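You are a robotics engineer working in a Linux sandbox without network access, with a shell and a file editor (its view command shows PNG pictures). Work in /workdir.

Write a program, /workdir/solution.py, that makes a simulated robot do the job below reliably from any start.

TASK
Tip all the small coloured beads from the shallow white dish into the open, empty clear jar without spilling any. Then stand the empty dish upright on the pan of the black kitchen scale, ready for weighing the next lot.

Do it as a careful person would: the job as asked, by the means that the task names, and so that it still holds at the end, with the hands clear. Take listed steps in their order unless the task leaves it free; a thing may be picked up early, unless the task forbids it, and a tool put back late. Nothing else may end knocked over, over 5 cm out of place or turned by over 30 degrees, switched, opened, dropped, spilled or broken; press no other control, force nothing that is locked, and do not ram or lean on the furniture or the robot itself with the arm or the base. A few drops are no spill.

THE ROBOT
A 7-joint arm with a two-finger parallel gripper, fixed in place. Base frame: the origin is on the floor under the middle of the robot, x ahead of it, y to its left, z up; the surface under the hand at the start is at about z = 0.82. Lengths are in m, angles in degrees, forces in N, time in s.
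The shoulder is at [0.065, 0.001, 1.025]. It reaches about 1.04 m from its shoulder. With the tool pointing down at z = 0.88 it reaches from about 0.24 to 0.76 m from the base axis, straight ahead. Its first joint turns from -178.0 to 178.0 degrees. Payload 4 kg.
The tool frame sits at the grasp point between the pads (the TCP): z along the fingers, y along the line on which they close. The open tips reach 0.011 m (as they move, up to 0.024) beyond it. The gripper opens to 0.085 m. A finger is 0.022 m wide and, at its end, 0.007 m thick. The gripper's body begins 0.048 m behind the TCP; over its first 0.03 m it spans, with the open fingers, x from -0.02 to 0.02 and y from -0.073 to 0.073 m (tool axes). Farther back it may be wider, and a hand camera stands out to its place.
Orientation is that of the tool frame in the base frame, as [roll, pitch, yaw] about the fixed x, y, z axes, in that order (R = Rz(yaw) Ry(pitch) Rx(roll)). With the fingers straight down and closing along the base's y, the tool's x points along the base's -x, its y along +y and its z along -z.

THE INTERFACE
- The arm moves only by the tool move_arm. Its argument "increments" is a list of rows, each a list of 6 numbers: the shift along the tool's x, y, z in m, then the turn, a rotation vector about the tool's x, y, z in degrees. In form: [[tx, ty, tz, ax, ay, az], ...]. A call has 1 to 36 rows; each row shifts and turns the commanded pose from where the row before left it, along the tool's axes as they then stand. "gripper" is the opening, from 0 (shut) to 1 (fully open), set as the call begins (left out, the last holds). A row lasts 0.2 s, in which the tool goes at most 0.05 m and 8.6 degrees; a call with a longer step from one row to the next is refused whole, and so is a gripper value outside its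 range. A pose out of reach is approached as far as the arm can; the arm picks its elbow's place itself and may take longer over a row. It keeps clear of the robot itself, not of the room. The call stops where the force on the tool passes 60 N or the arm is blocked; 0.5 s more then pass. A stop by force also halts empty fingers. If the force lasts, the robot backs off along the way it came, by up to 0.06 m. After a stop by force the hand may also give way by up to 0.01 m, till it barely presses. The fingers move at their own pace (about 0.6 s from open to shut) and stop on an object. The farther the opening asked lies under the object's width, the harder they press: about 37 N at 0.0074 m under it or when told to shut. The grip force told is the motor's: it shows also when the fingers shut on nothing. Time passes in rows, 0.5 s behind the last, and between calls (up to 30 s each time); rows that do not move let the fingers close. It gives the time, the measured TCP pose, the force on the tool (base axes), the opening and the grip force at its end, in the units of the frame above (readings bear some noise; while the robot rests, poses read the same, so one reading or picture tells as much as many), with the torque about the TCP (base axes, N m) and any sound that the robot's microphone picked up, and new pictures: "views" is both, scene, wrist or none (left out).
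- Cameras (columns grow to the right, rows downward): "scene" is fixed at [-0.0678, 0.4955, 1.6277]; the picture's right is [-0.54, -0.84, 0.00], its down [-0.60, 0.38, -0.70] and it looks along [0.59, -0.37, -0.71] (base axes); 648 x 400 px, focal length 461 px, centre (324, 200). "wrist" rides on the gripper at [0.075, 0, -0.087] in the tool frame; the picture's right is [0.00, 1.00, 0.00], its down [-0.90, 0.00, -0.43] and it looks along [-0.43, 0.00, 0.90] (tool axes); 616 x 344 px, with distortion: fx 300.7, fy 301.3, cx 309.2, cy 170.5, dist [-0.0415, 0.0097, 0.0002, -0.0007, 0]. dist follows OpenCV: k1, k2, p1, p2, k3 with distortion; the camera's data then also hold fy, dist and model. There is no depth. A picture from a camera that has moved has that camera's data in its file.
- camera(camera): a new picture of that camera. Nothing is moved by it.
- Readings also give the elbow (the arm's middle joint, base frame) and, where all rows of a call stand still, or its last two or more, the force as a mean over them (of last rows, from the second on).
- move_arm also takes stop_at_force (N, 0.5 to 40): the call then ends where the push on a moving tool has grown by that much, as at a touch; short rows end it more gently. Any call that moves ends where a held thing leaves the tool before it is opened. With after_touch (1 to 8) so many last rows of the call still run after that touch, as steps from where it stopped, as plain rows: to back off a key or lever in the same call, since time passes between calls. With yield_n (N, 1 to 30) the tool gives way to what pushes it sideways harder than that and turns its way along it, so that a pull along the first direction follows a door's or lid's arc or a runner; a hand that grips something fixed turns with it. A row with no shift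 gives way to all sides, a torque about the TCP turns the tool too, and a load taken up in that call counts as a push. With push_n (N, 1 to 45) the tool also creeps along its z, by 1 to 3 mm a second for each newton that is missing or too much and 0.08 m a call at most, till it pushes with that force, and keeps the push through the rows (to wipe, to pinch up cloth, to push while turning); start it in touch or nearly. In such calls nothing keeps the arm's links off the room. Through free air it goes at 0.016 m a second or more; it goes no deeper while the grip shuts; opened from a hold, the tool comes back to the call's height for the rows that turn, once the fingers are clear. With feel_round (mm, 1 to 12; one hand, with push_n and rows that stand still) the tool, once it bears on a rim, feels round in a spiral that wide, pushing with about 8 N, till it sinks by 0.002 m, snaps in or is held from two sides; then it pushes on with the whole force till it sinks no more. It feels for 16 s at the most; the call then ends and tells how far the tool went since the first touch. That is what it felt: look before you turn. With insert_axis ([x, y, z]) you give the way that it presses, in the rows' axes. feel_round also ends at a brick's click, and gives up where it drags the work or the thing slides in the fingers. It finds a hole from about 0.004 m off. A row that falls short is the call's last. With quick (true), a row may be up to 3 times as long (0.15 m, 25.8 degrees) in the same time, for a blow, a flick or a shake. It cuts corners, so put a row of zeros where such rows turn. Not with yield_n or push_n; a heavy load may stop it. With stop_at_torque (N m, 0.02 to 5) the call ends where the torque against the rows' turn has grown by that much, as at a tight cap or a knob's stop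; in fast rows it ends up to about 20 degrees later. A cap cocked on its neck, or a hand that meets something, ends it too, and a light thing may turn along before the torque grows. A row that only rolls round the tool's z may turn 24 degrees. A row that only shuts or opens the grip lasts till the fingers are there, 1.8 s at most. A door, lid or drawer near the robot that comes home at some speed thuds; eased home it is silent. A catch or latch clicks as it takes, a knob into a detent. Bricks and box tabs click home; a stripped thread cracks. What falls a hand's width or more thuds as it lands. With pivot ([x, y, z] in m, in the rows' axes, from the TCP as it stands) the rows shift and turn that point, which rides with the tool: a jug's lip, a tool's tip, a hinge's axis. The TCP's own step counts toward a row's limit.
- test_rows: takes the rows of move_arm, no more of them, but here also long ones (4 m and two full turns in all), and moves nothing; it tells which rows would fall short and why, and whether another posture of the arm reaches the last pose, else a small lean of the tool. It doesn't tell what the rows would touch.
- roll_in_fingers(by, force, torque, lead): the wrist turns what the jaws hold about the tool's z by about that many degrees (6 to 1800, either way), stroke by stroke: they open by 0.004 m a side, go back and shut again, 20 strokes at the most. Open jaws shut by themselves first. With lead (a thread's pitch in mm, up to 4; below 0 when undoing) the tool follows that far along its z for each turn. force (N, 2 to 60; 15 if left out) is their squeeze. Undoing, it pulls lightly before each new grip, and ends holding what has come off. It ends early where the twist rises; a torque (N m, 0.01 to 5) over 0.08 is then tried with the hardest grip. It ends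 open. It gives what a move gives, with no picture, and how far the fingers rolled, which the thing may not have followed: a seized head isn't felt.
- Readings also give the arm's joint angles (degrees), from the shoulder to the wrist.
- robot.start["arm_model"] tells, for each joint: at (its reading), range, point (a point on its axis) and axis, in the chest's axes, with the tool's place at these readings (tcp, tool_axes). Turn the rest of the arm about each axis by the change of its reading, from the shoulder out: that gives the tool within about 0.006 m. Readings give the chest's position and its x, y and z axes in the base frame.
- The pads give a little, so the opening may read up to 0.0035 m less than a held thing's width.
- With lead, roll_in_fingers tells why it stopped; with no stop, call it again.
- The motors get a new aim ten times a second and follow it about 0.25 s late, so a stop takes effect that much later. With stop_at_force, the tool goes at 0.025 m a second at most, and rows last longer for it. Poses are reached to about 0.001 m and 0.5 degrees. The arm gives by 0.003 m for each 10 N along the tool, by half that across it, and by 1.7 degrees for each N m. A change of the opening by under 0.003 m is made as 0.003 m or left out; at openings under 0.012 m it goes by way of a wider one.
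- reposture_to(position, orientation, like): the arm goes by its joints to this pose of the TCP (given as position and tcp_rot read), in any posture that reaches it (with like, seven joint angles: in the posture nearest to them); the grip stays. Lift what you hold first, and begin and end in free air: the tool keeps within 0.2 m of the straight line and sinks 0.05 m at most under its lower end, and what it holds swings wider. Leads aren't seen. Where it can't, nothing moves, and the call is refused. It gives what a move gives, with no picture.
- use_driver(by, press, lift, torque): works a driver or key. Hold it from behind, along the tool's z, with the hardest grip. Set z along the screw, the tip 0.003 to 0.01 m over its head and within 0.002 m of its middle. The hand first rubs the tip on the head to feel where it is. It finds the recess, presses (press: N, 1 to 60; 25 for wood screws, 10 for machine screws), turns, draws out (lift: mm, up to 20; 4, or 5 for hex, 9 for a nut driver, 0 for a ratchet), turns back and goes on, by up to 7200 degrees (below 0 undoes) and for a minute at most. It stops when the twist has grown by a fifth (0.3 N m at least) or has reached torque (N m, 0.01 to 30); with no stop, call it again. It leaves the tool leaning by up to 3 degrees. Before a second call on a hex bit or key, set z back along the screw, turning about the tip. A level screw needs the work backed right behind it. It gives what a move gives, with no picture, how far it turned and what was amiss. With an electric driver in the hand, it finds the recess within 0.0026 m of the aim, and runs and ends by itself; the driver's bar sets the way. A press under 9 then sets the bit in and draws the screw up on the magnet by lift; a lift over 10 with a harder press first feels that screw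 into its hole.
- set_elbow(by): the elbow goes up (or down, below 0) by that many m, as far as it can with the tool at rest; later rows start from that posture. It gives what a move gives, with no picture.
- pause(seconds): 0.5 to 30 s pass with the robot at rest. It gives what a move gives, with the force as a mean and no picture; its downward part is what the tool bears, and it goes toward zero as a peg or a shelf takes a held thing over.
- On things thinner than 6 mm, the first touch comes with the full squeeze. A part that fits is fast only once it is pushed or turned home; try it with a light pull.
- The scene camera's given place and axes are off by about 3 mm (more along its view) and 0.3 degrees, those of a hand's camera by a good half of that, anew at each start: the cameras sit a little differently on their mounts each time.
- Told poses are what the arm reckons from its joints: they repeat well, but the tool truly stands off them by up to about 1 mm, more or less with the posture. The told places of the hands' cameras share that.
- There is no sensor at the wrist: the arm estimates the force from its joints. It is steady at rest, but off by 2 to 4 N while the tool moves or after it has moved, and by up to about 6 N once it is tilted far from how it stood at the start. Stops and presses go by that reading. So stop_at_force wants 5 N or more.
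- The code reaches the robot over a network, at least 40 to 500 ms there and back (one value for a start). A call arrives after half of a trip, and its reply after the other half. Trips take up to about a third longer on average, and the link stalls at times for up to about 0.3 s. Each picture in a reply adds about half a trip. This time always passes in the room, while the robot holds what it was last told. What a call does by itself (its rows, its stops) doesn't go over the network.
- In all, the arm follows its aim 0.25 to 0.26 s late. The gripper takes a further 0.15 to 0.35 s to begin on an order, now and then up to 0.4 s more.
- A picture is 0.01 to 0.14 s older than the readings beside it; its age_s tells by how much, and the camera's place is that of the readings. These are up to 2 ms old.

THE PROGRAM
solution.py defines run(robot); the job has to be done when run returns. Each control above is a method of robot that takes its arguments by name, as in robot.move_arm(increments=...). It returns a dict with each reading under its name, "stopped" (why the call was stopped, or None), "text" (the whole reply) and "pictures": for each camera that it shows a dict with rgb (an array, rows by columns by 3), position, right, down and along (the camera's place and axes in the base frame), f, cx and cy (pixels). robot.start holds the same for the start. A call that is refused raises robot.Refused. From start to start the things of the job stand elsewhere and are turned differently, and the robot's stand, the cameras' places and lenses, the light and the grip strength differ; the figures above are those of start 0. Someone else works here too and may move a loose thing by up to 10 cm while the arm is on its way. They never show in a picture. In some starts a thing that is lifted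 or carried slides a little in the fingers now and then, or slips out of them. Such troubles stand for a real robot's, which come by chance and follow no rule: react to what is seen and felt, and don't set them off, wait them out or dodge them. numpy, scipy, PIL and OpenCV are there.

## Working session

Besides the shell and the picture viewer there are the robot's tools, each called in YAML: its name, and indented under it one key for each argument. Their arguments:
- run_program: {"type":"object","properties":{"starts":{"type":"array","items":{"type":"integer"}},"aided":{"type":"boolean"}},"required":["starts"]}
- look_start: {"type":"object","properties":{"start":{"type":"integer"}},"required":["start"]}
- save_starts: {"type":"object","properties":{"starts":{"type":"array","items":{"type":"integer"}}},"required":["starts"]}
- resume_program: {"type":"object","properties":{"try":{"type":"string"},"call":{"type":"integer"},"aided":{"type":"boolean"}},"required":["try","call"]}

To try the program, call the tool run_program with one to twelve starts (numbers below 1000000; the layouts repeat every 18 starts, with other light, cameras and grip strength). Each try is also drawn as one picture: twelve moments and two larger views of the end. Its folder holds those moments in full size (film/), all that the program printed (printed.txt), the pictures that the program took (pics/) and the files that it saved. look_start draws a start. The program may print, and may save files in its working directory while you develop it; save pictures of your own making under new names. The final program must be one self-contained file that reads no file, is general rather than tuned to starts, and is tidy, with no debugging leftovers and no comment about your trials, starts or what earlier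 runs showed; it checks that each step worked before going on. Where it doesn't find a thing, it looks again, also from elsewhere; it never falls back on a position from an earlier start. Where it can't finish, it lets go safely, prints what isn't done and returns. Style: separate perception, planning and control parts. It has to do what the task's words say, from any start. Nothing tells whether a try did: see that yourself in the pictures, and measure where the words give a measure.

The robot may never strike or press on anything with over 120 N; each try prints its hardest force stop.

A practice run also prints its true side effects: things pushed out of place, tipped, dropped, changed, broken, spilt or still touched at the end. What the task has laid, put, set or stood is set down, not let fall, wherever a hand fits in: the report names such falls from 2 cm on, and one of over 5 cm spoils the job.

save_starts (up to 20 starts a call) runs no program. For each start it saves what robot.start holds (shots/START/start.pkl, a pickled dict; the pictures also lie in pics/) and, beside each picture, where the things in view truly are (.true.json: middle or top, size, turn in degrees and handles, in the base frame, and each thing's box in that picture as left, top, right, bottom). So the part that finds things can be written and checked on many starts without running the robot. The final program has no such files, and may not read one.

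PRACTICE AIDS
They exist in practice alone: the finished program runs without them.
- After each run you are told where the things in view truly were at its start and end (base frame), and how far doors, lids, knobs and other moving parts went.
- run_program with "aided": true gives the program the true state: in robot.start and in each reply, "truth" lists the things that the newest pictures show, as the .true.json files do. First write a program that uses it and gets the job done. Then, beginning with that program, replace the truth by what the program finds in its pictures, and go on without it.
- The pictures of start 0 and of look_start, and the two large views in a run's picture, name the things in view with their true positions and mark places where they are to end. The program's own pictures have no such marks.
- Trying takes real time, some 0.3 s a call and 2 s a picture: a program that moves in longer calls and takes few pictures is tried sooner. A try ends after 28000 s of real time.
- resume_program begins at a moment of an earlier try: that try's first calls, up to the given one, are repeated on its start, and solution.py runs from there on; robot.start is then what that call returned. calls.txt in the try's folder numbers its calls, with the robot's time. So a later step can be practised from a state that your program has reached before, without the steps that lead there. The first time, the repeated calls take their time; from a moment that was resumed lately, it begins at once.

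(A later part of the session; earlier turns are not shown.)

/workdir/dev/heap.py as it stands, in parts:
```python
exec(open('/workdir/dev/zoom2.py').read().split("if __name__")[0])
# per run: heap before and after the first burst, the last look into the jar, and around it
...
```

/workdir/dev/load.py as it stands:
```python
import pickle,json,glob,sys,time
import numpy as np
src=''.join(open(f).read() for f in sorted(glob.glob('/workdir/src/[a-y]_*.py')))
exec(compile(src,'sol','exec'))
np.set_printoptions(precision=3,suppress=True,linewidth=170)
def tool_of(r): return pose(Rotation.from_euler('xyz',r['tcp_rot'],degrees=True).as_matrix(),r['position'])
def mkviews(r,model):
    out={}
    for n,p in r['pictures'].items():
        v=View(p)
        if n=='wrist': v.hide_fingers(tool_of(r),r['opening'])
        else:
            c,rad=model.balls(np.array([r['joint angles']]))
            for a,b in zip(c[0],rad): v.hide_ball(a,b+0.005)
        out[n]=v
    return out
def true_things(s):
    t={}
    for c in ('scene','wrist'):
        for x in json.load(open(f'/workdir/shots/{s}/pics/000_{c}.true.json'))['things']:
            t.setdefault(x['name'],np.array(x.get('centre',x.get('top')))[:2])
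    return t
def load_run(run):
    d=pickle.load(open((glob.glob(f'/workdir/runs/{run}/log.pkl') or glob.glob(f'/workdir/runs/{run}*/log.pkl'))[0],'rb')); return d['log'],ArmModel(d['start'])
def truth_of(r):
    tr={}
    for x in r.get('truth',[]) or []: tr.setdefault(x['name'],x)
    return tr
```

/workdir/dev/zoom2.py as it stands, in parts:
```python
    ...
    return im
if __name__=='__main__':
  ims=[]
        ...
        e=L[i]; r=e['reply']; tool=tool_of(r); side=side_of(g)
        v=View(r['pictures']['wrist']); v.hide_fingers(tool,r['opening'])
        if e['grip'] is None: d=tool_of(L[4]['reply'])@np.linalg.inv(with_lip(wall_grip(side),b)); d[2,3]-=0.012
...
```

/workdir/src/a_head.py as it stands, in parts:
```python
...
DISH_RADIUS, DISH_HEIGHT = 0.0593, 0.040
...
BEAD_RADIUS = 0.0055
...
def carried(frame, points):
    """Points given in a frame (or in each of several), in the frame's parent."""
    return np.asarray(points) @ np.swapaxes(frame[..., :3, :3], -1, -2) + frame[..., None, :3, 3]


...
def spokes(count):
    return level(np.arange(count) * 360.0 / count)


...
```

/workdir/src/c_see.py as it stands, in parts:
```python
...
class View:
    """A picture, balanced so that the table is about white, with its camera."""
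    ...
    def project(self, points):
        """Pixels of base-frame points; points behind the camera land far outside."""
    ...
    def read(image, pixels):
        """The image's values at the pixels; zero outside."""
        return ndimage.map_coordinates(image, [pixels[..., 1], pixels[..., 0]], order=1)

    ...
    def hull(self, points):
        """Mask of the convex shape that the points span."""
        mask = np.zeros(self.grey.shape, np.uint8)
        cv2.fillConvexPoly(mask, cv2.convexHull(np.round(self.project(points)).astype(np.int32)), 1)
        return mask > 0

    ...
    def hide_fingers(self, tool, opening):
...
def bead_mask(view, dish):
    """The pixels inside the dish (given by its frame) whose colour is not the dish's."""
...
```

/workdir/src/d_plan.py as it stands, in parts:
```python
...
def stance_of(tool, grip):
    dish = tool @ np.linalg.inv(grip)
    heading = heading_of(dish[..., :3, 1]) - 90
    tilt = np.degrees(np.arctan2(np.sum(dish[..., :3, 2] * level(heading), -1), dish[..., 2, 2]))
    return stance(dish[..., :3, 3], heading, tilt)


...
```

run_program:
  starts: [18000,18001,18006,18007,18011,18013,18014,18015]
  aided: true

```text
start 18000: the program ran to its end; ended at 187 s after 70 calls; force stops 0; side effects: none; picture: runs/019_start18000/film.png
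truly, at the start (base frame, m): sorting dish middle [0.371, 0.343, 0.841], turned 115.0 degrees; bead jar middle [0.555, 0.284, 0.869], turned -128.0 degrees; kitchen scale pan top [0.637, 0.071, 0.838], turned -45.0 degrees; jar lid middle [0.455, 0.497, 0.914], turned -45.0 degrees; bead jar middle [0.455, 0.497, 0.869], turned -45.0 degrees; jar lid middle [0.658, 0.304, 0.827], turned -45.0 degrees; kitchen scale middle [0.624, 0.059, 0.829], turned -45.0 degrees
truly, at the end (base frame, m): sorting dish middle [0.636, 0.077, 0.859], turned 179.0 degrees; bead jar middle [0.555, 0.284, 0.869], turned -128.0 degrees; kitchen scale pan top [0.637, 0.071, 0.838], turned -45.0 degrees; jar lid middle [0.658, 0.304, 0.827], turned -45.0 degrees; jar lid middle [0.455, 0.497, 0.914], turned -45.0 degrees; bead jar middle [0.455, 0.497, 0.869], turned -45.0 degrees; kitchen scale middle [0.624, 0.059, 0.829], turned -45.0 degrees; kitchen scale tare button middle [0.602, -0.041, 0.839], slid to -0.0 (shut 0.0, open 0.002); top craft chest drawer middle [0.532, 0.107, 0.696], slid to 0.0 (shut 0.0, open 0.373); spray bottle trigger middle [0.872, 0.033, 1.045], turned to -0.0 degrees (shut 0.0, open 20.0)
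truly, parts that move: top craft chest drawer slides from 0 (shut) to 373 (open) mm: 0 at the start, 0 to 0 on the way, 0 at the end; kitchen scale tare button slides from 0 (shut) to 2 (open) mm: -0 at the start, -0 to -0 on the way, -0 at the end; spray bottle trigger turns from 0 (shut) to 20 (open) degrees: -0 at the start, -0 to -0 on the way, -0 at the end; second craft chest drawer slides from 0 (shut) to 373 (open) mm: 0 at the start, 0 to 0 on the way, 0 at the end
Trouble: things are not where they were.
Done: emptying the dish into the jar.
Done: standing the dish on the pan.
Done: making sure that no bead lies beside the jar.

start 18001: the program ran to its end; ended at 180 s after 74 calls; force stops 0; side effects: none; picture: runs/019_start18001/film.png
truly, at the start (base frame, m): sorting dish middle [0.364, 0.475, 0.841], turned 39.0 degrees; bead jar middle [0.35, 0.267, 0.869], turned 179.0 degrees; kitchen scale pan top [0.642, 0.147, 0.838], turned -45.0 degrees; kitchen scale tare button middle [0.607, 0.035, 0.839], slid to -0.0 (shut 0.0, open 0.002); kitchen scale middle [0.629, 0.135, 0.829], turned -45.0 degrees
truly, at the end (base frame, m): sorting dish middle [0.642, 0.146, 0.859], turned 42.0 degrees; bead jar middle [0.35, 0.267, 0.869], turned 179.0 degrees; kitchen scale pan top [0.642, 0.147, 0.838], turned -45.0 degrees; jar lid middle [0.459, 0.573, 0.914], turned -45.0 degrees; jar lid middle [0.622, 0.34, 0.827], turned -45.0 degrees; kitchen scale middle [0.629, 0.135, 0.829], turned -45.0 degrees; bead jar middle [0.459, 0.573, 0.869], turned -45.0 degrees; top craft chest drawer middle [0.496, 0.143, 0.696], slid to 0.0 (shut 0.0, open 0.373)
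truly, parts that move: kitchen scale tare button slides from 0 (shut) to 2 (open) mm: -0 at the start, -0 to -0 on the way, -0 at the end; top craft chest drawer slides from 0 (shut) to 373 (open) mm: 0 at the start, 0 to 0 on the way, 0 at the end; spray bottle trigger turns from 0 (shut) to 20 (open) degrees: -0 at the start, -0 to -0 on the way, -0 at the end; second craft chest drawer slides from 0 (shut) to 373 (open) mm: 0 at the start, 0 to 0 on the way, 0 at the end
Trouble: things are not where they were.
Done: emptying the dish into the jar.
Done: standing the dish on the pan.
Done: making sure that no bead lies beside the jar.

start 18006: the program ran to its end; ended at 168 s after 61 calls; force stops 0; side effects: none; picture: runs/019_start18006/film.png
truly, at the start (base frame, m): sorting dish middle [0.346, 0.293, 0.841], turned 61.0 degrees; bead jar middle [0.523, 0.426, 0.869], turned 35.0 degrees; kitchen scale pan top [0.663, 0.169, 0.838], turned -45.0 degrees; jar lid middle [0.481, 0.594, 0.914], turned -45.0 degrees
truly, at the end (base frame, m): sorting dish middle [0.657, 0.162, 0.859], turned 19.0 degrees; bead jar middle [0.523, 0.426, 0.869], turned 35.0 degrees; kitchen scale pan top [0.663, 0.169, 0.838], turned -45.0 degrees; jar lid middle [0.481, 0.594, 0.914], turned -45.0 degrees; bead jar middle [0.481, 0.594, 0.869], turned -45.0 degrees; jar lid middle [0.657, 0.375, 0.827], turned -45.0 degrees; kitchen scale middle [0.65, 0.156, 0.829], turned -45.0 degrees; top craft chest drawer middle [0.531, 0.178, 0.696], slid to 0.0 (shut 0.0, open 0.373)
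truly, parts that move: top craft chest drawer slides from 0 (shut) to 373 (open) mm: 0 at the start, 0 to 0 on the way, 0 at the end; kitchen scale tare button slides from 0 (shut) to 2 (open) mm: -0 at the start, -0 to -0 on the way, -0 at the end; spray bottle trigger turns from 0 (shut) to 20 (open) degrees: -0 at the start, -0 to -0 on the way, -0 at the end
Done: emptying the dish into the jar.
Done: standing the dish on the pan.
Done: making sure that no bead lies beside the jar.

start 18007: the program ran to its end; ended at 186 s after 66 calls; force stops 0; side effects: none; picture: runs/019_start18007/film.png
truly, at the start (base frame, m): sorting dish middle [0.251, 0.436, 0.841], turned -92.0 degrees; bead jar middle [0.435, 0.34, 0.869], turned 81.0 degrees; kitchen scale pan top [0.597, 0.107, 0.838], turned -45.0 degrees; kitchen scale tare button middle [0.563, -0.005, 0.839], slid to -0.0 (shut 0.0, open 0.002); kitchen scale middle [0.585, 0.094, 0.829], turned -45.0 degrees
truly, at the end (base frame, m): sorting dish middle [0.597, 0.107, 0.859], turned 60.0 degrees; bead jar middle [0.435, 0.34, 0.869], turned 81.0 degrees; kitchen scale pan top [0.597, 0.107, 0.838], turned -45.0 degrees; jar lid middle [0.415, 0.533, 0.914], turned -45.0 degrees; bead jar middle [0.415, 0.533, 0.869], turned -45.0 degrees; jar lid middle [0.622, 0.41, 0.827], turned -45.0 degrees; kitchen scale middle [0.585, 0.094, 0.829], turned -45.0 degrees; top craft chest drawer middle [0.496, 0.214, 0.696], slid to 0.0 (shut 0.0, open 0.373)
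truly, parts that move: kitchen scale tare button slides from 0 (shut) to 2 (open) mm: -0 at the start, -0 to -0 on the way, -0 at the end; top craft chest drawer slides from 0 (shut) to 373 (open) mm: 0 at the start, 0 to 0 on the way, 0 at the end; second craft chest drawer slides from 0 (shut) to 373 (open) mm: 0 at the start, 0 to 0 on the way, 0 at the end; spray bottle trigger turns from 0 (shut) to 20 (open) degrees: -0 at the start, -0 to -0 on the way, -0 at the end
Done: emptying the dish into the jar.
Done: standing the dish on the pan.
Done: making sure that no bead lies beside the jar.

start 18011: the program ran to its end; ended at 167 s after 68 calls; force stops 0; side effects: none; picture: runs/019_start18011/film.png
truly, at the start (base frame, m): sorting dish middle [0.467, 0.015, 0.841], turned -9.0 degrees; bead jar middle [0.621, -0.061, 0.869], turned -179.0 degrees; kitchen scale pan top [0.448, -0.365, 0.838], turned -90.0 degrees; kitchen scale tare button middle [0.344, -0.42, 0.839], slid to -0.0 (shut 0.0, open 0.002); kitchen scale middle [0.43, -0.365, 0.829], turned -90.0 degrees; sponge middle [0.4, -0.52, 0.836]
truly, at the end (base frame, m): sorting dish middle [0.444, -0.365, 0.859], turned -47.0 degrees; bead jar middle [0.621, -0.061, 0.869], turned -179.0 degrees; kitchen scale pan top [0.448, -0.365, 0.838], turned -90.0 degrees; jar lid middle [0.62, 0.065, 0.914], turned -90.0 degrees; bead jar middle [0.62, 0.065, 0.869], turned -90.0 degrees; jar lid middle [0.68, -0.15, 0.827], turned -90.0 degrees; top craft chest drawer middle [0.452, -0.2, 0.696], slid to 0.0 (shut 0.0, open 0.373); kitchen scale middle [0.43, -0.365, 0.829], turned -90.0 degrees
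truly, parts that move: kitchen scale tare button slides from 0 (shut) to 2 (open) mm: -0 at the start, -0 to -0 on the way, -0 at the end; top craft chest drawer slides from 0 (shut) to 373 (open) mm: 0 at the start, 0 to 0 on the way, 0 at the end; second craft chest drawer slides from 0 (shut) to 373 (open) mm: 0 at the start, 0 to 0 on the way, 0 at the end; spray bottle trigger turns from 0 (shut) to 20 (open) degrees: -0 at the start, -0 to -0 on the way, -0 at the end
Done: emptying the dish into the jar.
Done: standing the dish on the pan.
Done: making sure that no bead lies beside the jar.

start 18013: the program ran to its end; ended at 161 s after 65 calls; force stops 0; side effects: none; picture: runs/019_start18013/film.png
truly, at the start (base frame, m): sorting dish middle [0.271, 0.346, 0.841], turned 69.0 degrees; bead jar middle [0.31, 0.195, 0.869], turned 124.0 degrees; kitchen scale pan top [0.566, 0.072, 0.838], turned -45.0 degrees; kitchen scale tare button middle [0.532, -0.041, 0.839], slid to -0.0 (shut 0.0, open 0.002); kitchen scale middle [0.554, 0.059, 0.829], turned -45.0 degrees
truly, at the end (base frame, m): sorting dish middle [0.565, 0.072, 0.859], turned 0.0 degrees; bead jar middle [0.31, 0.195, 0.869], turned 124.0 degrees; kitchen scale pan top [0.566, 0.072, 0.838], turned -45.0 degrees; jar lid middle [0.384, 0.497, 0.914], turned -45.0 degrees; bead jar middle [0.384, 0.497, 0.869], turned -45.0 degrees; kitchen scale middle [0.554, 0.059, 0.829], turned -45.0 degrees; kitchen scale tare button middle [0.532, -0.041, 0.839], slid to -0.0 (shut 0.0, open 0.002); top craft chest drawer middle [0.531, 0.178, 0.696], slid to 0.0 (shut 0.0, open 0.373)
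truly, parts that move: kitchen scale tare button slides from 0 (shut) to 2 (open) mm: -0 at the start, -0 to -0 on the way, -0 at the end; top craft chest drawer slides from 0 (shut) to 373 (open) mm: 0 at the start, 0 to 0 on the way, 0 at the end; spray bottle trigger turns from 0 (shut) to 20 (open) degrees: -0 at the start, -0 to -0 on the way, -0 at the end
Done: emptying the dish into the jar.
Done: standing the dish on the pan.
Done: making sure that no bead lies beside the jar.

start 18014: the program ran to its end; ended at 162 s after 73 calls; force stops 0; side effects: none; picture: runs/019_start18014/film.png
truly, at the start (base frame, m): sorting dish middle [0.546, 0.429, 0.841], turned 124.0 degrees; bead jar middle [0.45, 0.362, 0.869], turned -42.0 degrees; kitchen scale pan top [0.642, 0.133, 0.838], turned -45.0 degrees; kitchen scale tare button middle [0.607, 0.021, 0.839], slid to -0.0 (shut 0.0, open 0.002); kitchen scale middle [0.629, 0.12, 0.829], turned -45.0 degrees
truly, at the end (base frame, m): sorting dish middle [0.65, 0.127, 0.859], turned -18.0 degrees; bead jar middle [0.45, 0.362, 0.869], turned -42.0 degrees; kitchen scale pan top [0.642, 0.133, 0.838], turned -45.0 degrees; jar lid middle [0.459, 0.559, 0.914], turned -45.0 degrees; bead jar middle [0.459, 0.559, 0.869], turned -45.0 degrees; jar lid middle [0.728, 0.375, 0.827], turned -45.0 degrees; kitchen scale middle [0.629, 0.12, 0.829], turned -45.0 degrees; top craft chest drawer middle [0.602, 0.178, 0.696], slid to 0.0 (shut 0.0, open 0.373)
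truly, parts that move: kitchen scale tare button slides from 0 (shut) to 2 (open) mm: -0 at the start, -0 to -0 on the way, -0 at the end; top craft chest drawer slides from 0 (shut) to 373 (open) mm: 0 at the start, 0 to 0 on the way, 0 at the end; spray bottle trigger turns from 0 (shut) to 20 (open) degrees: -0 at the start, -0 to -0 on the way, -0 at the end; second craft chest drawer slides from 0 (shut) to 373 (open) mm: 0 at the start, 0 to 0 on the way, 0 at the end
Done: emptying the dish into the jar.
Done: standing the dish on the pan.
Not done: making sure that no bead lies beside the jar.

start 18015: the program ran to its end; ended at 200 s after 83 calls; force stops 0; side effects: none; picture: runs/019_start18015/film.png
truly, at the start (base frame, m): sorting dish middle [0.269, 0.43, 0.841], turned -105.0 degrees; bead jar middle [0.485, 0.197, 0.869], turned -127.0 degrees; kitchen scale pan top [0.584, 0.05, 0.838], turned -45.0 degrees; jar lid middle [0.401, 0.475, 0.914], turned -45.0 degrees; bead jar middle [0.401, 0.475, 0.869], turned -45.0 degrees
truly, at the end (base frame, m): sorting dish middle [0.581, 0.05, 0.859], turned 23.0 degrees; bead jar middle [0.485, 0.197, 0.869], turned -127.0 degrees; kitchen scale pan top [0.584, 0.05, 0.838], turned -45.0 degrees; kitchen scale middle [0.571, 0.037, 0.829], turned -45.0 degrees; jar lid middle [0.622, 0.34, 0.827], turned -45.0 degrees; jar lid middle [0.401, 0.475, 0.914], turned -45.0 degrees; kitchen scale tare button middle [0.549, -0.063, 0.839], slid to -0.0 (shut 0.0, open 0.002); top craft chest drawer middle [0.496, 0.143, 0.696], slid to 0.0 (shut 0.0, open 0.373); bead jar middle [0.401, 0.475, 0.869], turned -45.0 degrees; spray bottle trigger middle [0.837, 0.069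, 1.045], turned to -0.0 degrees (shut 0.0, open 20.0); sponge middle [0.686, -0.12, 0.836]; spray bottle middle [0.863, 0.043, 0.955], turned -45.0 degrees
truly, parts that move: top craft chest drawer slides from 0 (shut) to 373 (open) mm: 0 at the start, 0 to 0 on the way, 0 at the end; spray bottle trigger turns from 0 (shut) to 20 (open) degrees: -0 at the start, -0 to -0 on the way, -0 at the end; kitchen scale tare button slides from 0 (shut) to 2 (open) mm: -0 at the start, -0 to -0 on the way, -0 at the end; second craft chest drawer slides from 0 (shut) to 373 (open) mm: 0 at the start, 0 to 0 on the way, 0 at the end
Trouble: the dish is not between the fingers.
Done: emptying the dish into the jar.
Done: standing the dish on the pan.
Done: making sure that no bead lies beside the jar.
```

```bash
cd /workdir && python dev/heap.py 019; cat runs/019_start18014/trace.txt | cut -c1-200; cat runs/019_start18006/trace.txt | cut -c1-200 | head -16
```

```text
019_start18000 RECOVER Trouble('things are not where they were') plan pour side 1 b 104 mis -1 h 131  seat [13. 29.]
019_start18001 RECOVER Trouble('things are not where they were') plan pour side 1 b 141 mis -1 h -55  seat [15. 30.]
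019_start18006 plan pour side 1 b 132 mis 1 h -62  seat [11. 48.]
019_start18007 plan pour side 1 b 105 mis 0 h -214  plan pour side 1 b 107 mis -39 h -434  seat [20. 40.]
019_start18011 plan pour side 1 b 141 mis 2 h -110  plan pour side 1 b 143 mis -18 h -110  seat [22. 40.]
019_start18013 plan pour side 1 b 133 mis -0 h -74  seat [20. 38.]
019_start18014 plan pour side -1 b -102 mis 1 h -68  seat [ 9. 33.]
019_start18015 RECOVER Trouble('the dish is not between the fingers') plan pour side 1 b 101 mis -0 h -226  seat [17. 34.]
 0 c2 t11 survey DISH(1.1,0.6) JAR(0.3,3.0) PAN(-1.4,1.5) shut(0.459,0.557) beads
  FAKE ('pan', (0.0, 0.07), 'set_down', 2)
 1 c5 t17 look_at DISH(0.9,1.5) JAR(0.3,3.0) PAN(-1.4,1.5) beads
  plan take the dish side -1 b -6 h -52  merit 3.65 n 11 [  8  29 -25  95 -32  23  29] from [41 26 -2 78  4 51 -6]
 2 c8 t23 grasp DISH(0.9,1.5) jar(0.3,3.0) pan(-1.4,1.5) beads
 3 c10 t26 grasp DISH(0.9,1.5) jar(0.3,3.0) pan(-1.4,1.5)
 4 c14 t34 lift jar(0.3,3.0) pan(-1.4,1.5) GRIP tilt 2.2 dg(1.3,2.1) op 6.5 err(-1.4,0.5,-1.0;0.2) seat(19,38) beads
 5 c16 t37 lift jar(0.3,3.0) pan(-1.4,1.5) GRIP tilt 2.2 dg(3.8,2.4) op 5.6 err(0.2,-1.5,1.7;0.2) seat(19,35) beads
  plan pour side -1 b -102 mis 1 h -68  merit 1.95 n 25 [ -9  60 -12 115 -81  97 -29] from [ 10  29 -23  92 -27  27  24]
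 6 c19 t46 pour jar(0.3,3.0) pan[0.0,0.0] GRIP tilt 42.6 dg(2.0,2.4) op 4.0 err(-0.7,-0.8,2.6;-1.4) seat(18,33) beads
 7 c21 t49 tip JAR(1.6,1.6) pan[0.0,0.0] GRIP tilt 62.3 dg(0.8,0.4) op 4.0 err(-0.8,-0.7,1.9;-0.7) seat(17,33) beads
 8 c23 t54 tip JAR(1.6,1.7) pan[0.0,0.0] GRIP tilt 72.3 dg(0.2,0.3) op 4.0 err(-0.9,-0.5,1.7;-0.7) seat(17,33) beads
 9 c25 t61 tip JAR(1.8,1.7) pan(-1.4,1.5) GRIP tilt 80.9 dg(1.8,1.2) op 4.0 err(0.3,-0.3,2.4;-2.1) seat(15,33) beads
10 c27 t67 tip JAR(1.8,2.0) pan(-1.4,1.5) GRIP tilt 89.6 dg(0.4,0.6) op 4.0 err(-0.0,0.3,3.1;-2.4) seat(15,32) beads
11 c29 t72 tip JAR(1.8,2.2) pan(-1.4,1.5) GRIP tilt 95.8 dg(0.3,0.1) op 4.0 err(-0.0,-0.2,2.3;-2.2) seat(15,32) beads
12 c31 t77 tip jar(1.8,2.2) pan(-1.4,1.5) GRIP tilt 101.9 dg(0.7,0.1) op 4.0 err(-0.2,-1.5,2.3;-2.1) seat(15,32) beads
13 c33 t82 tip jar(1.8,2.2) pan(-1.4,1.5) GRIP tilt 107.9 dg(0.4,0.3) op 4.0 err(0.4,-1.1,2.4;-2.1) seat(15,32) beads
14 c35 t87 tip jar(1.8,2.2) pan(-1.4,1.5) GRIP tilt 113.7 dg(0.4,0.4) op 4.0 err(0.1,-2.4,2.2;-2.3) seat(16,32) beads
15 c37 t92 tip jar(1.8,2.2) pan(-1.4,1.5) GRIP tilt 120.9 dg(0.1,0.4) op 4.0 err(0.8,-2.4,1.8;-3.1) seat(16,31)
16 c39 t98 tip jar(1.8,2.2) pan(-1.4,1.5) GRIP tilt 129.1 dg(0.3,0.4) op 4.0 err(0.6,-1.9,1.8;-2.9) seat(16,32)
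17 c41 t104 tip jar(1.8,2.2) pan(-1.4,1.5) GRIP tilt 137.9 dg(0.2,0.3) op 4.0 err(1.0,-2.0,1.2;-3.1) seat(16,31)
18 c44 t116 pour jar(1.8,2.2) pan[0.0,0.0] GRIP tilt 45.8 dg(1.9,0.5) op 4.0 err(0.0,-0.6,2.9;-2.2) seat(17,32)
  plan set the dish down  h -78  merit 2.86 n 19 [  54   34   22   76   27   74 -135] from [  49   10    8  104   -8   50 -125]
19 c48 t122 set_down jar(1.8,2.2) PAN(-1.4,1.5) GRIP tilt 0.9 dg(0.9,1.0) op 4.0 err(-1.4,2.0,1.3;-2.1) seat(16,33)
  FAKE ends
20 c50 t125 set_down jar(1.8,2.2) PAN(-22.4,-23.5) GRIP tilt 3.2 dg(4.7,2.9) op 4.0 err(-3.0,1.8,3.9;2.2) seat(15,32)
  plan set the dish down  h -98  merit 2.94 n 21 [  54   34   29   78   23   80 -146] from [  54   37   23   73   26   74 -134]
21 c54 t131 set_down jar(1.8,2.2) PAN[0.0,0.0] GRIP tilt 0.5 dg(0.8,0.2) op 4.0 err(-2.2,3.3,3.7;-2.5) seat(14,32)
22 c56 t134 set_down jar(1.8,2.2) PAN[26.0,19.0] GRIP tilt 3.8 dg(7.7,3.9) op 4.0 err(-2.6,4.0,4.0;0.8) seat(10,34)
  plan set the dish down  h -88  merit 2.95 n 19 [  57   32   29   84   30   71 -145] from [  52   37   28   75   23   79 -145]
23 c60 t139 set_down jar(1.8,2.2) PAN[0.0,0.0] GRIP tilt 0.6 dg(0.8,0.3) op 4.3 err(-3.0,2.6,3.5;-0.4) seat(9,33)
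24 c62 t142 set_down jar(1.8,2.2) PAN[0.0,0.0] GRIP tilt 0.3 dg(0.8,0.3) op 4.3 err(-2.9,2.5,2.2;-1.7) seat(9,33)
  call 64 t 146.5 go stopped in row 7: the force on the tool changed by as much as was asked; the commanded pose now lies on the row's line, as far along as the tool got [0.5817, 0.1414, 0.896] 0.004 
25 c70 t158 look_at DISH(0.2,2.2) jar(1.8,2.2) PAN(3.6,-4.5)
26 c73 t162 look_at dish(0.2,2.2) JAR(-0.7,2.0) PAN(3.6,-4.5)
 0 c2 t11 survey DISH(-2.0,-2.8) JAR(-2.2,-0.5) PAN(-6.3,-1.7) shut(0.476,0.588) beads
  FAKE ('dish', (0.012, 0.02), 'never', 0)
 1 c5 t17 look_at DISH(-1.2,-2.4) jar(-2.2,-0.5) PAN(-6.3,-1.7) beads
  plan take the dish side 1 b 6 h 112  merit 5.10 n 24 [ 66  19 -20 111  59  65 -88] from [ 44  -7  -4 118   5  43 -11]
 2 c8 t29 grasp DISH(-1.2,-2.4) JAR(-2.2,-0.5) pan(-6.3,-1.7) beads
 3 c10 t33 grasp DISH(-1.2,-2.4) jar(-2.2,-0.5) pan(-6.3,-1.7)
 4 c14 t42 lift jar(-2.2,-0.5) pan(-6.3,-1.7) GRIP tilt 10.4 dg(9.7,9.9) op 4.4 err(-4.1,2.4,4.7;-1.6) seat(14,50) beads
 5 c16 t46 lift JAR(-2.2,-0.5) pan(-6.3,-1.7) GRIP tilt 5.6 dg(8.9,5.5) op 3.9 err(-5.3,0.7,3.1;2.6) seat(10,49) beads
  plan pour side 1 b 132 mis 1 h -62  merit 2.19 n 18 [-14  80 -48  67 -50  68  -9] from [  76   19  -11  117   69   63 -103]
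 6 c19 t53 pour JAR(-1.3,-1.2) pan[0.0,0.0] GRIP tilt 45.4 dg(1.5,0.1) op 3.9 err(-0.2,-0.1,6.9;0.4) seat(12,49) beads
 7 c21 t57 tip JAR(-1.8,-1.3) pan(-6.3,-1.7) GRIP tilt 62.2 dg(0.3,0.5) op 3.9 err(0.5,-0.8,7.0;1.2) seat(12,49) beads
 8 c23 t63 tip JAR(-1.6,-1.2) pan(-6.3,-1.7) GRIP tilt 72.6 dg(0.8,0.4) op 3.9 err(0.6,-2.3,6.9;1.6) seat(13,49) beads
 9 c25 t71 tip JAR(-1.1,-1.3) pan(-6.3,-1.7) GRIP tilt 82.2 dg(1.8,0.8) op 3.9 err(2.3,-4.2,8.4;2.2) seat(14,50) beads
10 c27 t78 tip JAR(-1.3,-1.2) pan(-6.3,-1.7) GRIP tilt 89.3 dg(0.2,0.9) op 3.9 err(2.3,-4.8,8.1;1.3) seat(14,49) beads
11 c29 t84 tip JAR(-1.1,-1.4) pan(-6.3,-1.7) GRIP tilt 96.1 dg(0.4,0.2) op 3.9 err(2.5,-6.1,6.7;2.1) seat(14,50) beads
12 c31 t90 tip JAR(-1.3,-1.4) pan(-6.3,-1.7) GRIP tilt 102.0 dg(0.7,0.4) op 3.9 err(3.0,-6.5,6.5;2.0) seat(14,50) beads
```

View /workdir/m.png

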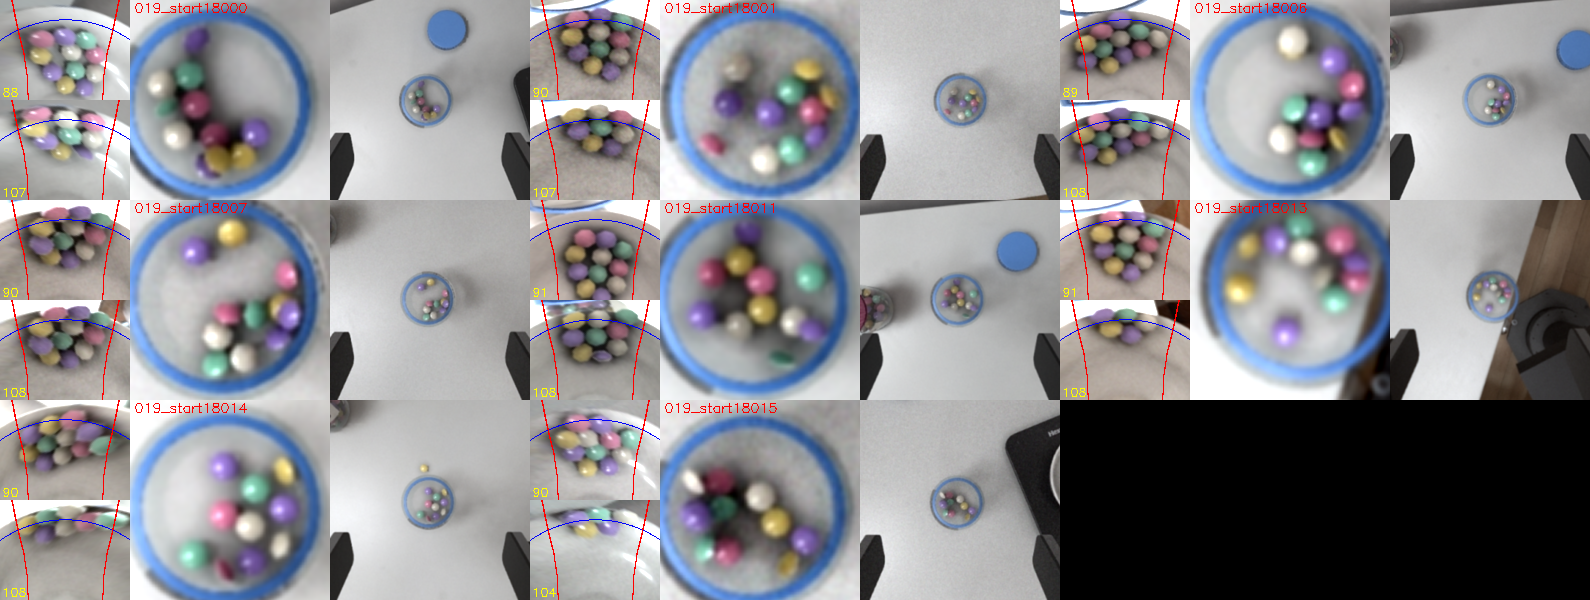

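```bash
cd /workdir && cat dev/zoom2.py | head -30; cat > dev/evo.py <<'E'
exec(open('/workdir/dev/zoom2.py').read().split("if __name__")[0])
rows=[]
for run in sys.argv[1:]:
    L,M=load_run(run); row=[]
    idx=[i for i,e in enumerate(L) if e['by'] in ('lift','pour','tip') and e['grip'] is not None]; first=[i for i in idx if L[i]['by']=='tip'][0]
    for i in [i for i in idx if i<first][-3:]+list(range(first,first+8)):
        e=L[i]; r=e['reply']; v=View(r['pictures']['wrist']); d=tool_of(r)@np.linalg.inv(e['grip'])
        c=v.project(carried(d,[[0.012,0,-0.018]])[0]); 
        im=cv2.getRectSubPix(np.clip(v.rgb[...,::-1]*220,0,255).astype(np.uint8),(230,260),tuple(map(float,c))); im=cv2.resize(im,(150,170),interpolation=cv2.INTER_AREA)
        cv2.putText(im,'%.0f'%np.degrees(np.arccos(d[2,2])),(2,14),0,0.5,(0,0,255),1); row.append(im)
    rows.append(np.hstack(row))
cv2.imwrite('/workdir/m.png',np.vstack(rows))
E
python dev/evo.py 019_start18014 018_start10814 019_start18006 019_start18000
```

```text
exec(open('/workdir/dev/load.py').read())
# dish seen along its axis (orthographic remap on the bead surface), lip to the top
PROF=np.array([[0,0.031],[0.02,0.031],[0.028,0.029],[0.040,0.023],[0.048,0.013],[0.053,0.0],[0.059,-0.016]])
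arc=np.r_[0,np.cumsum(np.linalg.norm(np.diff(PROF,axis=0),axis=1))]
def flat(v,d,step=0.0006):
    t=np.arange(-0.072,0.072,step); X,Y=np.meshgrid(0.008-t[:int(len(t)*0.72)],-t,indexing='ij'); s=np.hypot(X,Y)+1e-9
    r=np.interp(s,arc,PROF[:,0]); z=np.interp(s,arc,PROF[:,1]); P=np.stack([X/s*r,Y/s*r,-z],-1)
    px=v.project(carried(d,P.reshape(-1,3))).reshape(*X.shape,2).astype(np.float32)
    im=cv2.remap(v.rgb[...,::-1].astype(np.float32),px[...,0],px[...,1],cv2.INTER_LINEAR)
    im=np.clip(im/np.percentile(im,60)*170,0,255).astype(np.uint8).copy()
    im[(np.abs(s-arc[5])<step/2)]=(255,0,0)
    for yy in (-0.022,0.022): im[(np.abs(P[...,1]-yy)<step/2)&(X>0.02)]=(0,0,255)
    return im
if __name__=='__main__':
  ims=[]
  for run in sys.argv[2:]:
    L,M=load_run(run); seat=SEAT; row=[]; g=L[7]['grip']; b=heading_of(g[:3,3]+0.01*g[:3,2])*side_of(g)
    for i in map(int,sys.argv[1].split(',')):
        if i>=len(L): row.append(np.zeros_like(row[0])); continue
        e=L[i]; r=e['reply']; tool=tool_of(r); side=side_of(g)
        v=View(r['pictures']['wrist']); v.hide_fingers(tool,r['opening'])
        if e['grip'] is None: d=tool_of(L[4]['reply'])@np.linalg.inv(with_lip(wall_grip(side),b)); d[2,3]-=0.012
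        else: seat=find_seat(v,tool,side,seat); d=tool@np.linalg.inv(with_lip(wall_grip(side,seat),b))
        im=flat(v,d); cv2.putText(im,'%.0f'%np.degrees(np.arccos(d[2,2])),(2,14),0,0.5,(0,255,255),1); row.append(im)
    ims.append(np.hstack(row))
  cv2.imwrite('m.png',np.vstack(ims))
```

View /workdir/m.png

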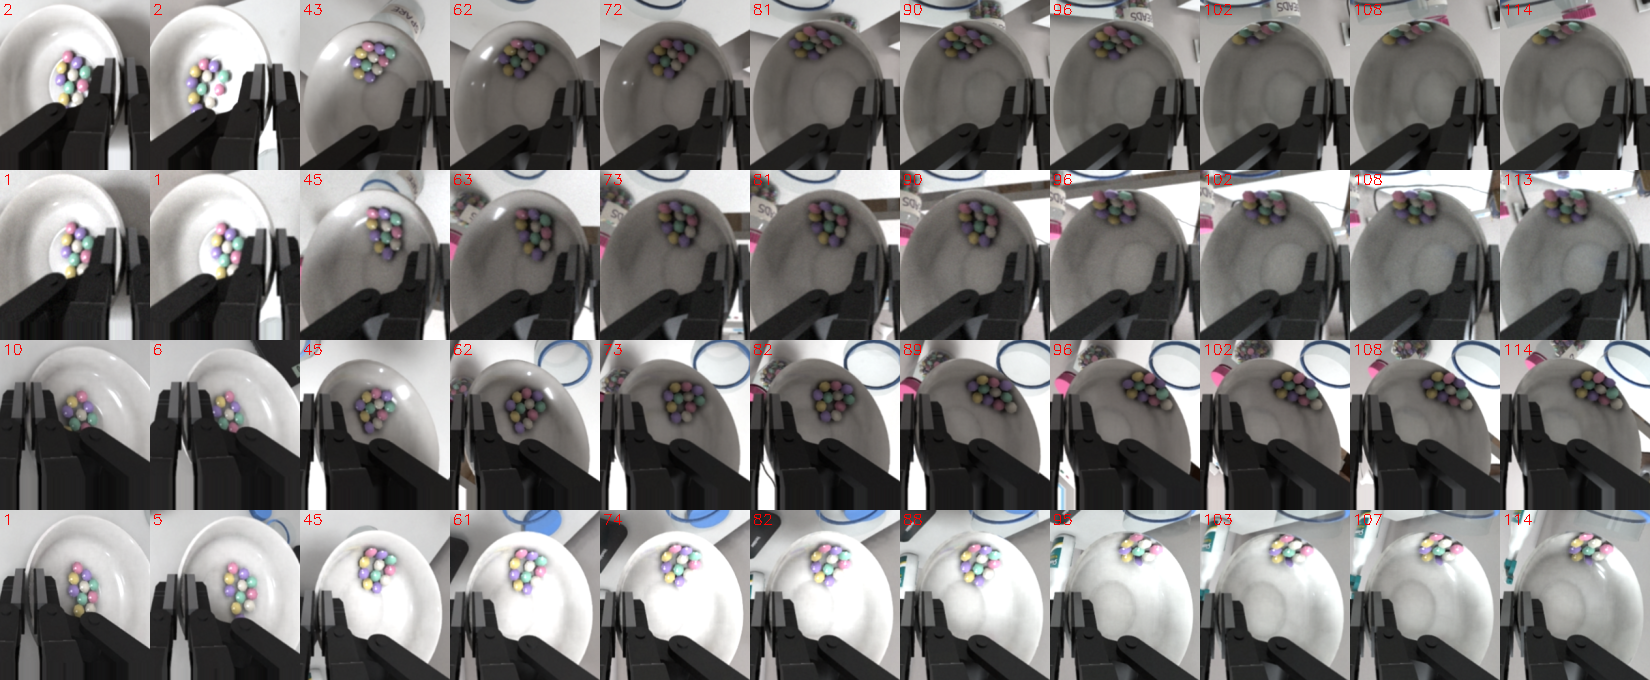

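```bash
cd /workdir && cat > dev/tips.py <<'E'
exec(open('/workdir/dev/load.py').read())
import os
cache='/workdir/dev/tips.pkl'; S=pickle.load(open(cache,'rb')) if os.path.exists(cache) else {}
for p in sorted(glob.glob('/workdir/runs/*/log.pkl')):
    run=p.split('/')[-2]
    if run in S or run<'012': continue
    L=pickle.load(open(p,'rb'))['log']; out=[]
    for k,e in enumerate(L):
        if e['by']=='tip' and e['grip'] is not None:
            r=dict(e['reply']); r['pictures']={'wrist':r['pictures']['wrist']}
            if stance_of(tool_of(r),e['grip'])[4]<125: out.append((r,e['grip'],L[k+1]['room']['jar']))
    S[run]=out
pickle.dump(S,open(cache,'wb')); print(len(S))
E
python dev/tips.py; cat > dev/sp.py <<'E'
exec(open('/workdir/dev/load.py').read())
S=pickle.load(open('/workdir/dev/tips.pkl','rb'))
BEAD_BED=((0.0,0.031),(0.020,0.031),(0.028,0.029),(0.040,0.023),(0.048,0.013),(0.053,0.0))
def bed(step=0.0007):
    prof=np.array(BEAD_BED); arc=np.r_[0,np.cumsum(np.linalg.norm(np.diff(prof,axis=0),axis=1))]
    x,y=np.meshgrid(np.arange(0.072,0.0,-step),np.arange(0.05,-0.05,-step),indexing='ij'); s=np.hypot(x,y)+1e-9
    r=np.interp(s,arc,prof[:,0]); return np.stack([x/s*r,y/s*r,-np.interp(s,arc,prof[:,1])],-1),s<arc[-1]
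P,inside=bed()
def show(r,g):
    v=View(r['pictures']['wrist']); v.hide_fingers(tool_of(r),r['opening']); d=tool_of(r)@np.linalg.inv(g)
    px=v.project(carried(d,P.reshape(-1,3))).reshape(*P.shape[:2],2).astype(np.float32)
    im=cv2.remap(v.rgb[...,::-1].astype(np.float32),px[...,0],px[...,1],cv2.INTER_LINEAR)
    im=np.clip(im/np.percentile(im,60)*170,0,255).astype(np.uint8).copy()
    m=(v.read(np.float32(MASK(v,d)),px)>0.5)&inside; m=ndimage.binary_opening(m,iterations=3)
    im[m&~ndimage.binary_erosion(m)]=(0,255,0)
    if m.any():
        y=P[m][:,1]*1000; cv2.putText(im,'%.0f..%.0f'%(y.min(),y.max()),(2,98),0,0.45,(0,0,255),1)
    cv2.putText(im,'%.0f'%stance_of(tool_of(r),g)[4],(2,12),0,0.45,(255,0,0),1)
    return im
MASK=bead_mask
import os; exec(os.environ.get('SET',''))
if __name__=='__main__':
    ims=[]
    for run in [r for r in S if any(r.startswith(a) for a in sys.argv[2:]) and S[r]]:
        for want in map(float,sys.argv[1].split(',')):
            r,g,j=min(S[run],key=lambda e:abs(stance_of(tool_of(e[0]),e[1])[4]-want)); im=show(r,g)
            cv2.putText(im,run.replace('start',''),(55,12),0,0.4,(255,0,0),1); ims.append(im)
    while len(ims)%12: ims.append(np.zeros_like(ims[0]))
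    cv2.imwrite('/workdir/m.png',np.vstack([np.hstack(ims[k:k+12]) for k in range(0,len(ims),12)]))
E
python dev/sp.py 90 01
```

```text
47
```

View /workdir/m.png

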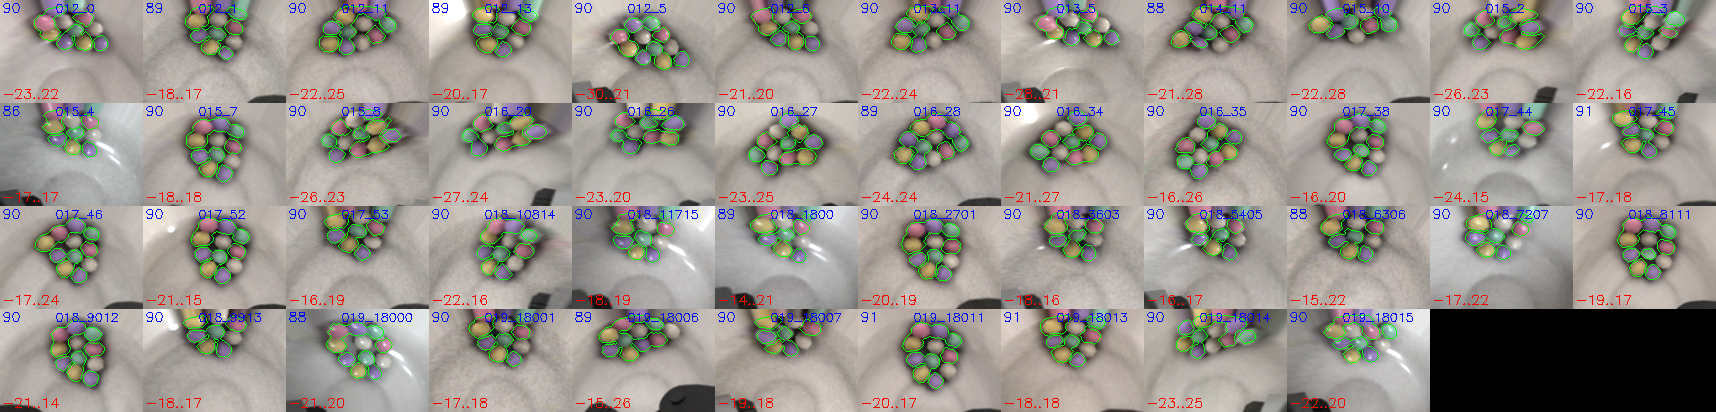

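```bash
cd /workdir && cat > dev/sp2.py <<'E'
exec(open('/workdir/dev/sp.py').read().split("MASK=bead_mask")[0])
def mask2(view,dish):
    inside=view.hull(carried(dish,spokes(48)*(DISH_RADIUS-0.0015)))&(view.clear>0)
    m=ndimage.binary_opening(bead_mask(view,dish),iterations=2)
    size=int(2.4*BEAD_RADIUS*view.focal[0]/np.linalg.norm(dish[:3,3]-view.origin))|1
    k=cv2.getStructuringElement(cv2.MORPH_ELLIPSE,(size,size))
    g=view.grey
    crease=(g<0.72*cv2.morphologyEx(g,cv2.MORPH_CLOSE,k))&view.hull(carried(dish,spokes(48)*(DISH_RADIUS-0.004)))&inside
    both=ndimage.binary_propagation(m,mask=m|crease)
    return cv2.morphologyEx(np.uint8(both),cv2.MORPH_CLOSE,k)>0
MASK=mask2
exec("import os"+open('/workdir/dev/sp.py').read().split("import os")[1])
E
python dev/sp2.py 90 01
```

```text
(no output)
```

View /workdir/m.png

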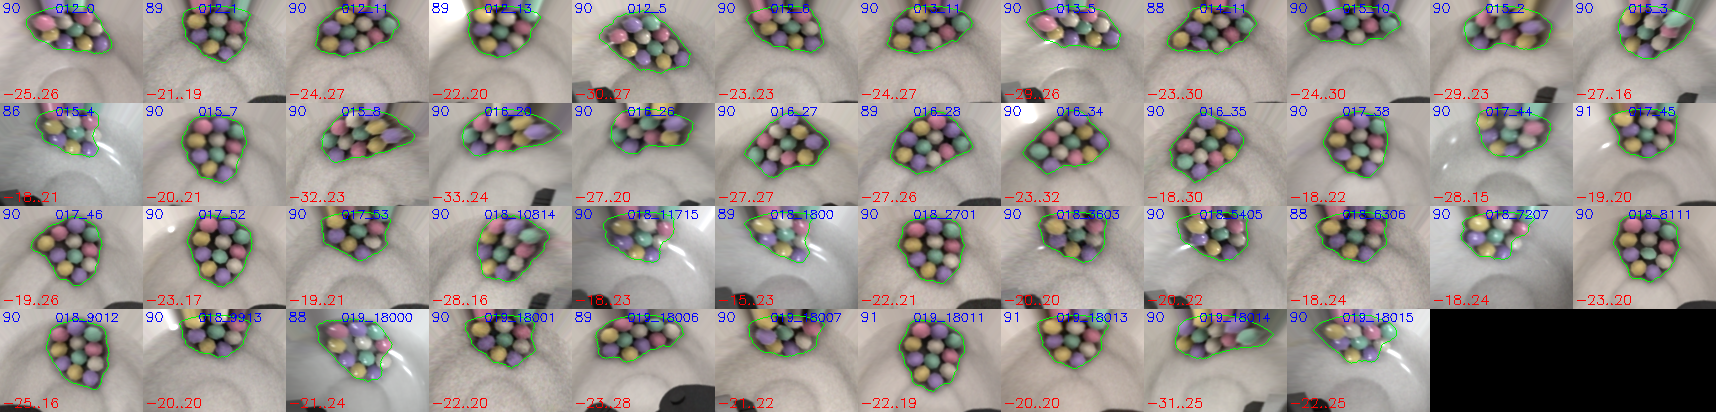

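```bash
cd /workdir && cat > dev/sp3.py <<'E'
exec(open('/workdir/dev/sp2.py').read().split("MASK=mask2")[0])
for run,T in S.items():
    if len(sys.argv)>1 and not any(run.startswith(a) for a in sys.argv[1:]): continue
    out=[]
    for r,g,j in T[-9:]:
        t=stance_of(tool_of(r),g)[4]
        if t>110: continue
        v=View(r['pictures']['wrist']); v.hide_fingers(tool_of(r),r['opening']); d=tool_of(r)@np.linalg.inv(g)
        px=v.project(carried(d,P.reshape(-1,3))).reshape(*P.shape[:2],2)
        m=(v.read(np.float32(mask2(v,d)),px)>0.5)&inside; y=P[m][:,1]*1000
        if len(y)>100: a,b=np.percentile(y,[3,97]); out.append('%3.0f:%2.0f%+2.0f'%(t,b-a,(a+b)/2))
    print('%-12s'%run.replace('start',''),*out)
E
python dev/sp3.py
```

```text
012_0         62:42+6  69:42+7  82:48+3  90:44+1  96:44+1 102:39-2 107:40-2
012_1         62:34-2  72:34-2  82:35-1  89:35-1  96:35-1 102:32-0 108:30-1
012_11        63:38-1  71:38-1  83:44+1  90:43+1  96:44+1 102:36+1 108:36+1
012_13        62:34-2  72:33-2  82:36-0  89:36-0  96:35-0 102:31-0 108:31+0
012_5         64:50+3  71:51-1  82:49-1  90:49-2  96:47-3 102:46-3 108:46-3
012_6         62:35-2  69:38+0  82:38+0  90:39-0  96:39-0 102:39-0 108:39-0
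013_11       103:43+0 105:32+1 108:32+1 110:32+1
013_5        102:49-2 105:28-1 108:28-2 110:28-2
014_11        81:45+3  81:46+3  88:46+3  97:46+3  97:46+3  97:46+3  97:46+3  96:46+3 110:34+3
015_10        62:38-1  72:48+3  82:48+3  90:47+3  96:47+3 102:47+3 109:47+1
015_2         63:43-2  72:43-2  82:46-3  90:46-3  96:46-3 102:41-3 108:41-2
015_3         62:37-8  73:37-8  82:38-5  90:38-5  96:38-5 101:33-3 108:33-3
015_4         63:31-1  72:32+2  82:34+1  86:33+2  96:33+1  99:33-1 106:39-1
015_7         62:34+0  72:34+1  82:34+1  90:34+1  95:34+1 102:33+1 108:33+1
015_8         58:43-2  70:45-4  82:48-4  90:48-4  96:47-4 102:28+0 108:29+0
016_20        64:48-3  72:49-4  82:49-4  90:50-4  96:49-4 101:35+1 108:35+2
016_26        62:38-0  71:44-3  83:44-3  90:42-4  96:42-4 102:43-4 108:43-4
016_27        62:38+1  72:44-1  82:44+0  90:44+0  96:43-1 101:43-2 108:43-2
016_28        62:35-3  72:44-0  82:43-0  89:44-0  96:45+1 102:45+0 108:46+1
016_34        63:35+4  71:45+4  82:46+4  90:46+4  96:44+3 102:44+4 107:44+3
016_35        62:39+7  72:41+7  82:41+6  90:40+6  96:42+4 102:42+5 107:42+5
017_38        62:33-0  72:35+2  82:34+1  90:35+1  97:36+1 102:36+2 107:36+2
017_44        62:34-7  71:35-8  82:37-7  90:38-7  96:38-6 102:25-0 108:20+2
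017_45        63:34-2  72:35-1  81:34-1  91:34-0  96:34+0 101:34-0 106:30+1
017_46        62:34+1  72:37+2  81:37+2  90:37+2  96:37+0 102:38+0 108:37-0
017_52        62:33-4  73:34-3  82:35-3  90:34-3  96:32-1 102:32-1 108:32-1
017_53        63:33+1  72:34+1  82:35+1  90:36+1  96:36+2 102:35+2 108:35+2
018_10814     63:37-8  73:38-6  81:38-6  90:38-6  96:38-2 102:38-2 108:38-2
018_11715     62:32-1  71:32-1  82:36+2  90:36+3  96:35+2 103:17-2 108:18-2
018_1800      64:31+0  72:31-0  80:33+4  89:33+4  96:33+3 102:25+1 104:20+1
018_2701      62:34-2  72:35-1  83:35-1  90:35-1  96:35-0 102:35-1 108:35-0
018_3603      62:37-0  74:35-2  82:36-1  90:35-0  96:36-0 102:36-0
018_4504    
018_5405      62:36-2  71:35-2  82:37+1  90:37+1  96:37+1  98:24-1 108:25-1
018_6306      61:35+0  72:35+1  83:36+1  88:36+3  96:36+3 101:34+3 108:33+3
018_7207      62:34+1  72:34+1  82:36+3  90:36+3  96:36+4 100:23+6 108:24+6
018_8111      62:33-4  72:34-1  83:35-1  90:35-1  96:34-0 101:34-0 108:34-0
018_9012      62:33-5  72:34-4  82:34-4  90:34-4  96:35-3 102:35-3 108:35-4
018_9913      62:34-1  72:35-0  83:35-1  90:35+0  96:35+0 102:35+0 108:34+0
019_18000     61:37-2  74:37-0  82:38+1  88:38+2  95:34+3 103:41-4 107:43-3
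019_18001     62:35-1  72:35-1  82:36-1  90:36-0  96:36-1 103:33-2 107:33-2
019_18006     62:33+6  73:36+6  82:36+7  89:45+4  96:38+6 102:38+6 108:38+6
019_18007     62:33-2  72:35-0  82:36+0  90:38+1  95:38+1 102:37+1 108:37+1
019_18011     62:35-1  72:35-1  82:35-1  91:35-1  96:34+0 102:34+0 108:34-0
019_18013     62:33-2  72:34-1  82:35+0  91:35+0  96:34+0 102:24+2 108:24+2
019_18014     62:48+1  72:47+2  81:48-3  90:49-3  96:49-3 102:31+4 108:32+3
019_18015     62:37-0  72:38-0  82:40+2  90:40+2  96:40+0 101:25+1 104:23+1
```

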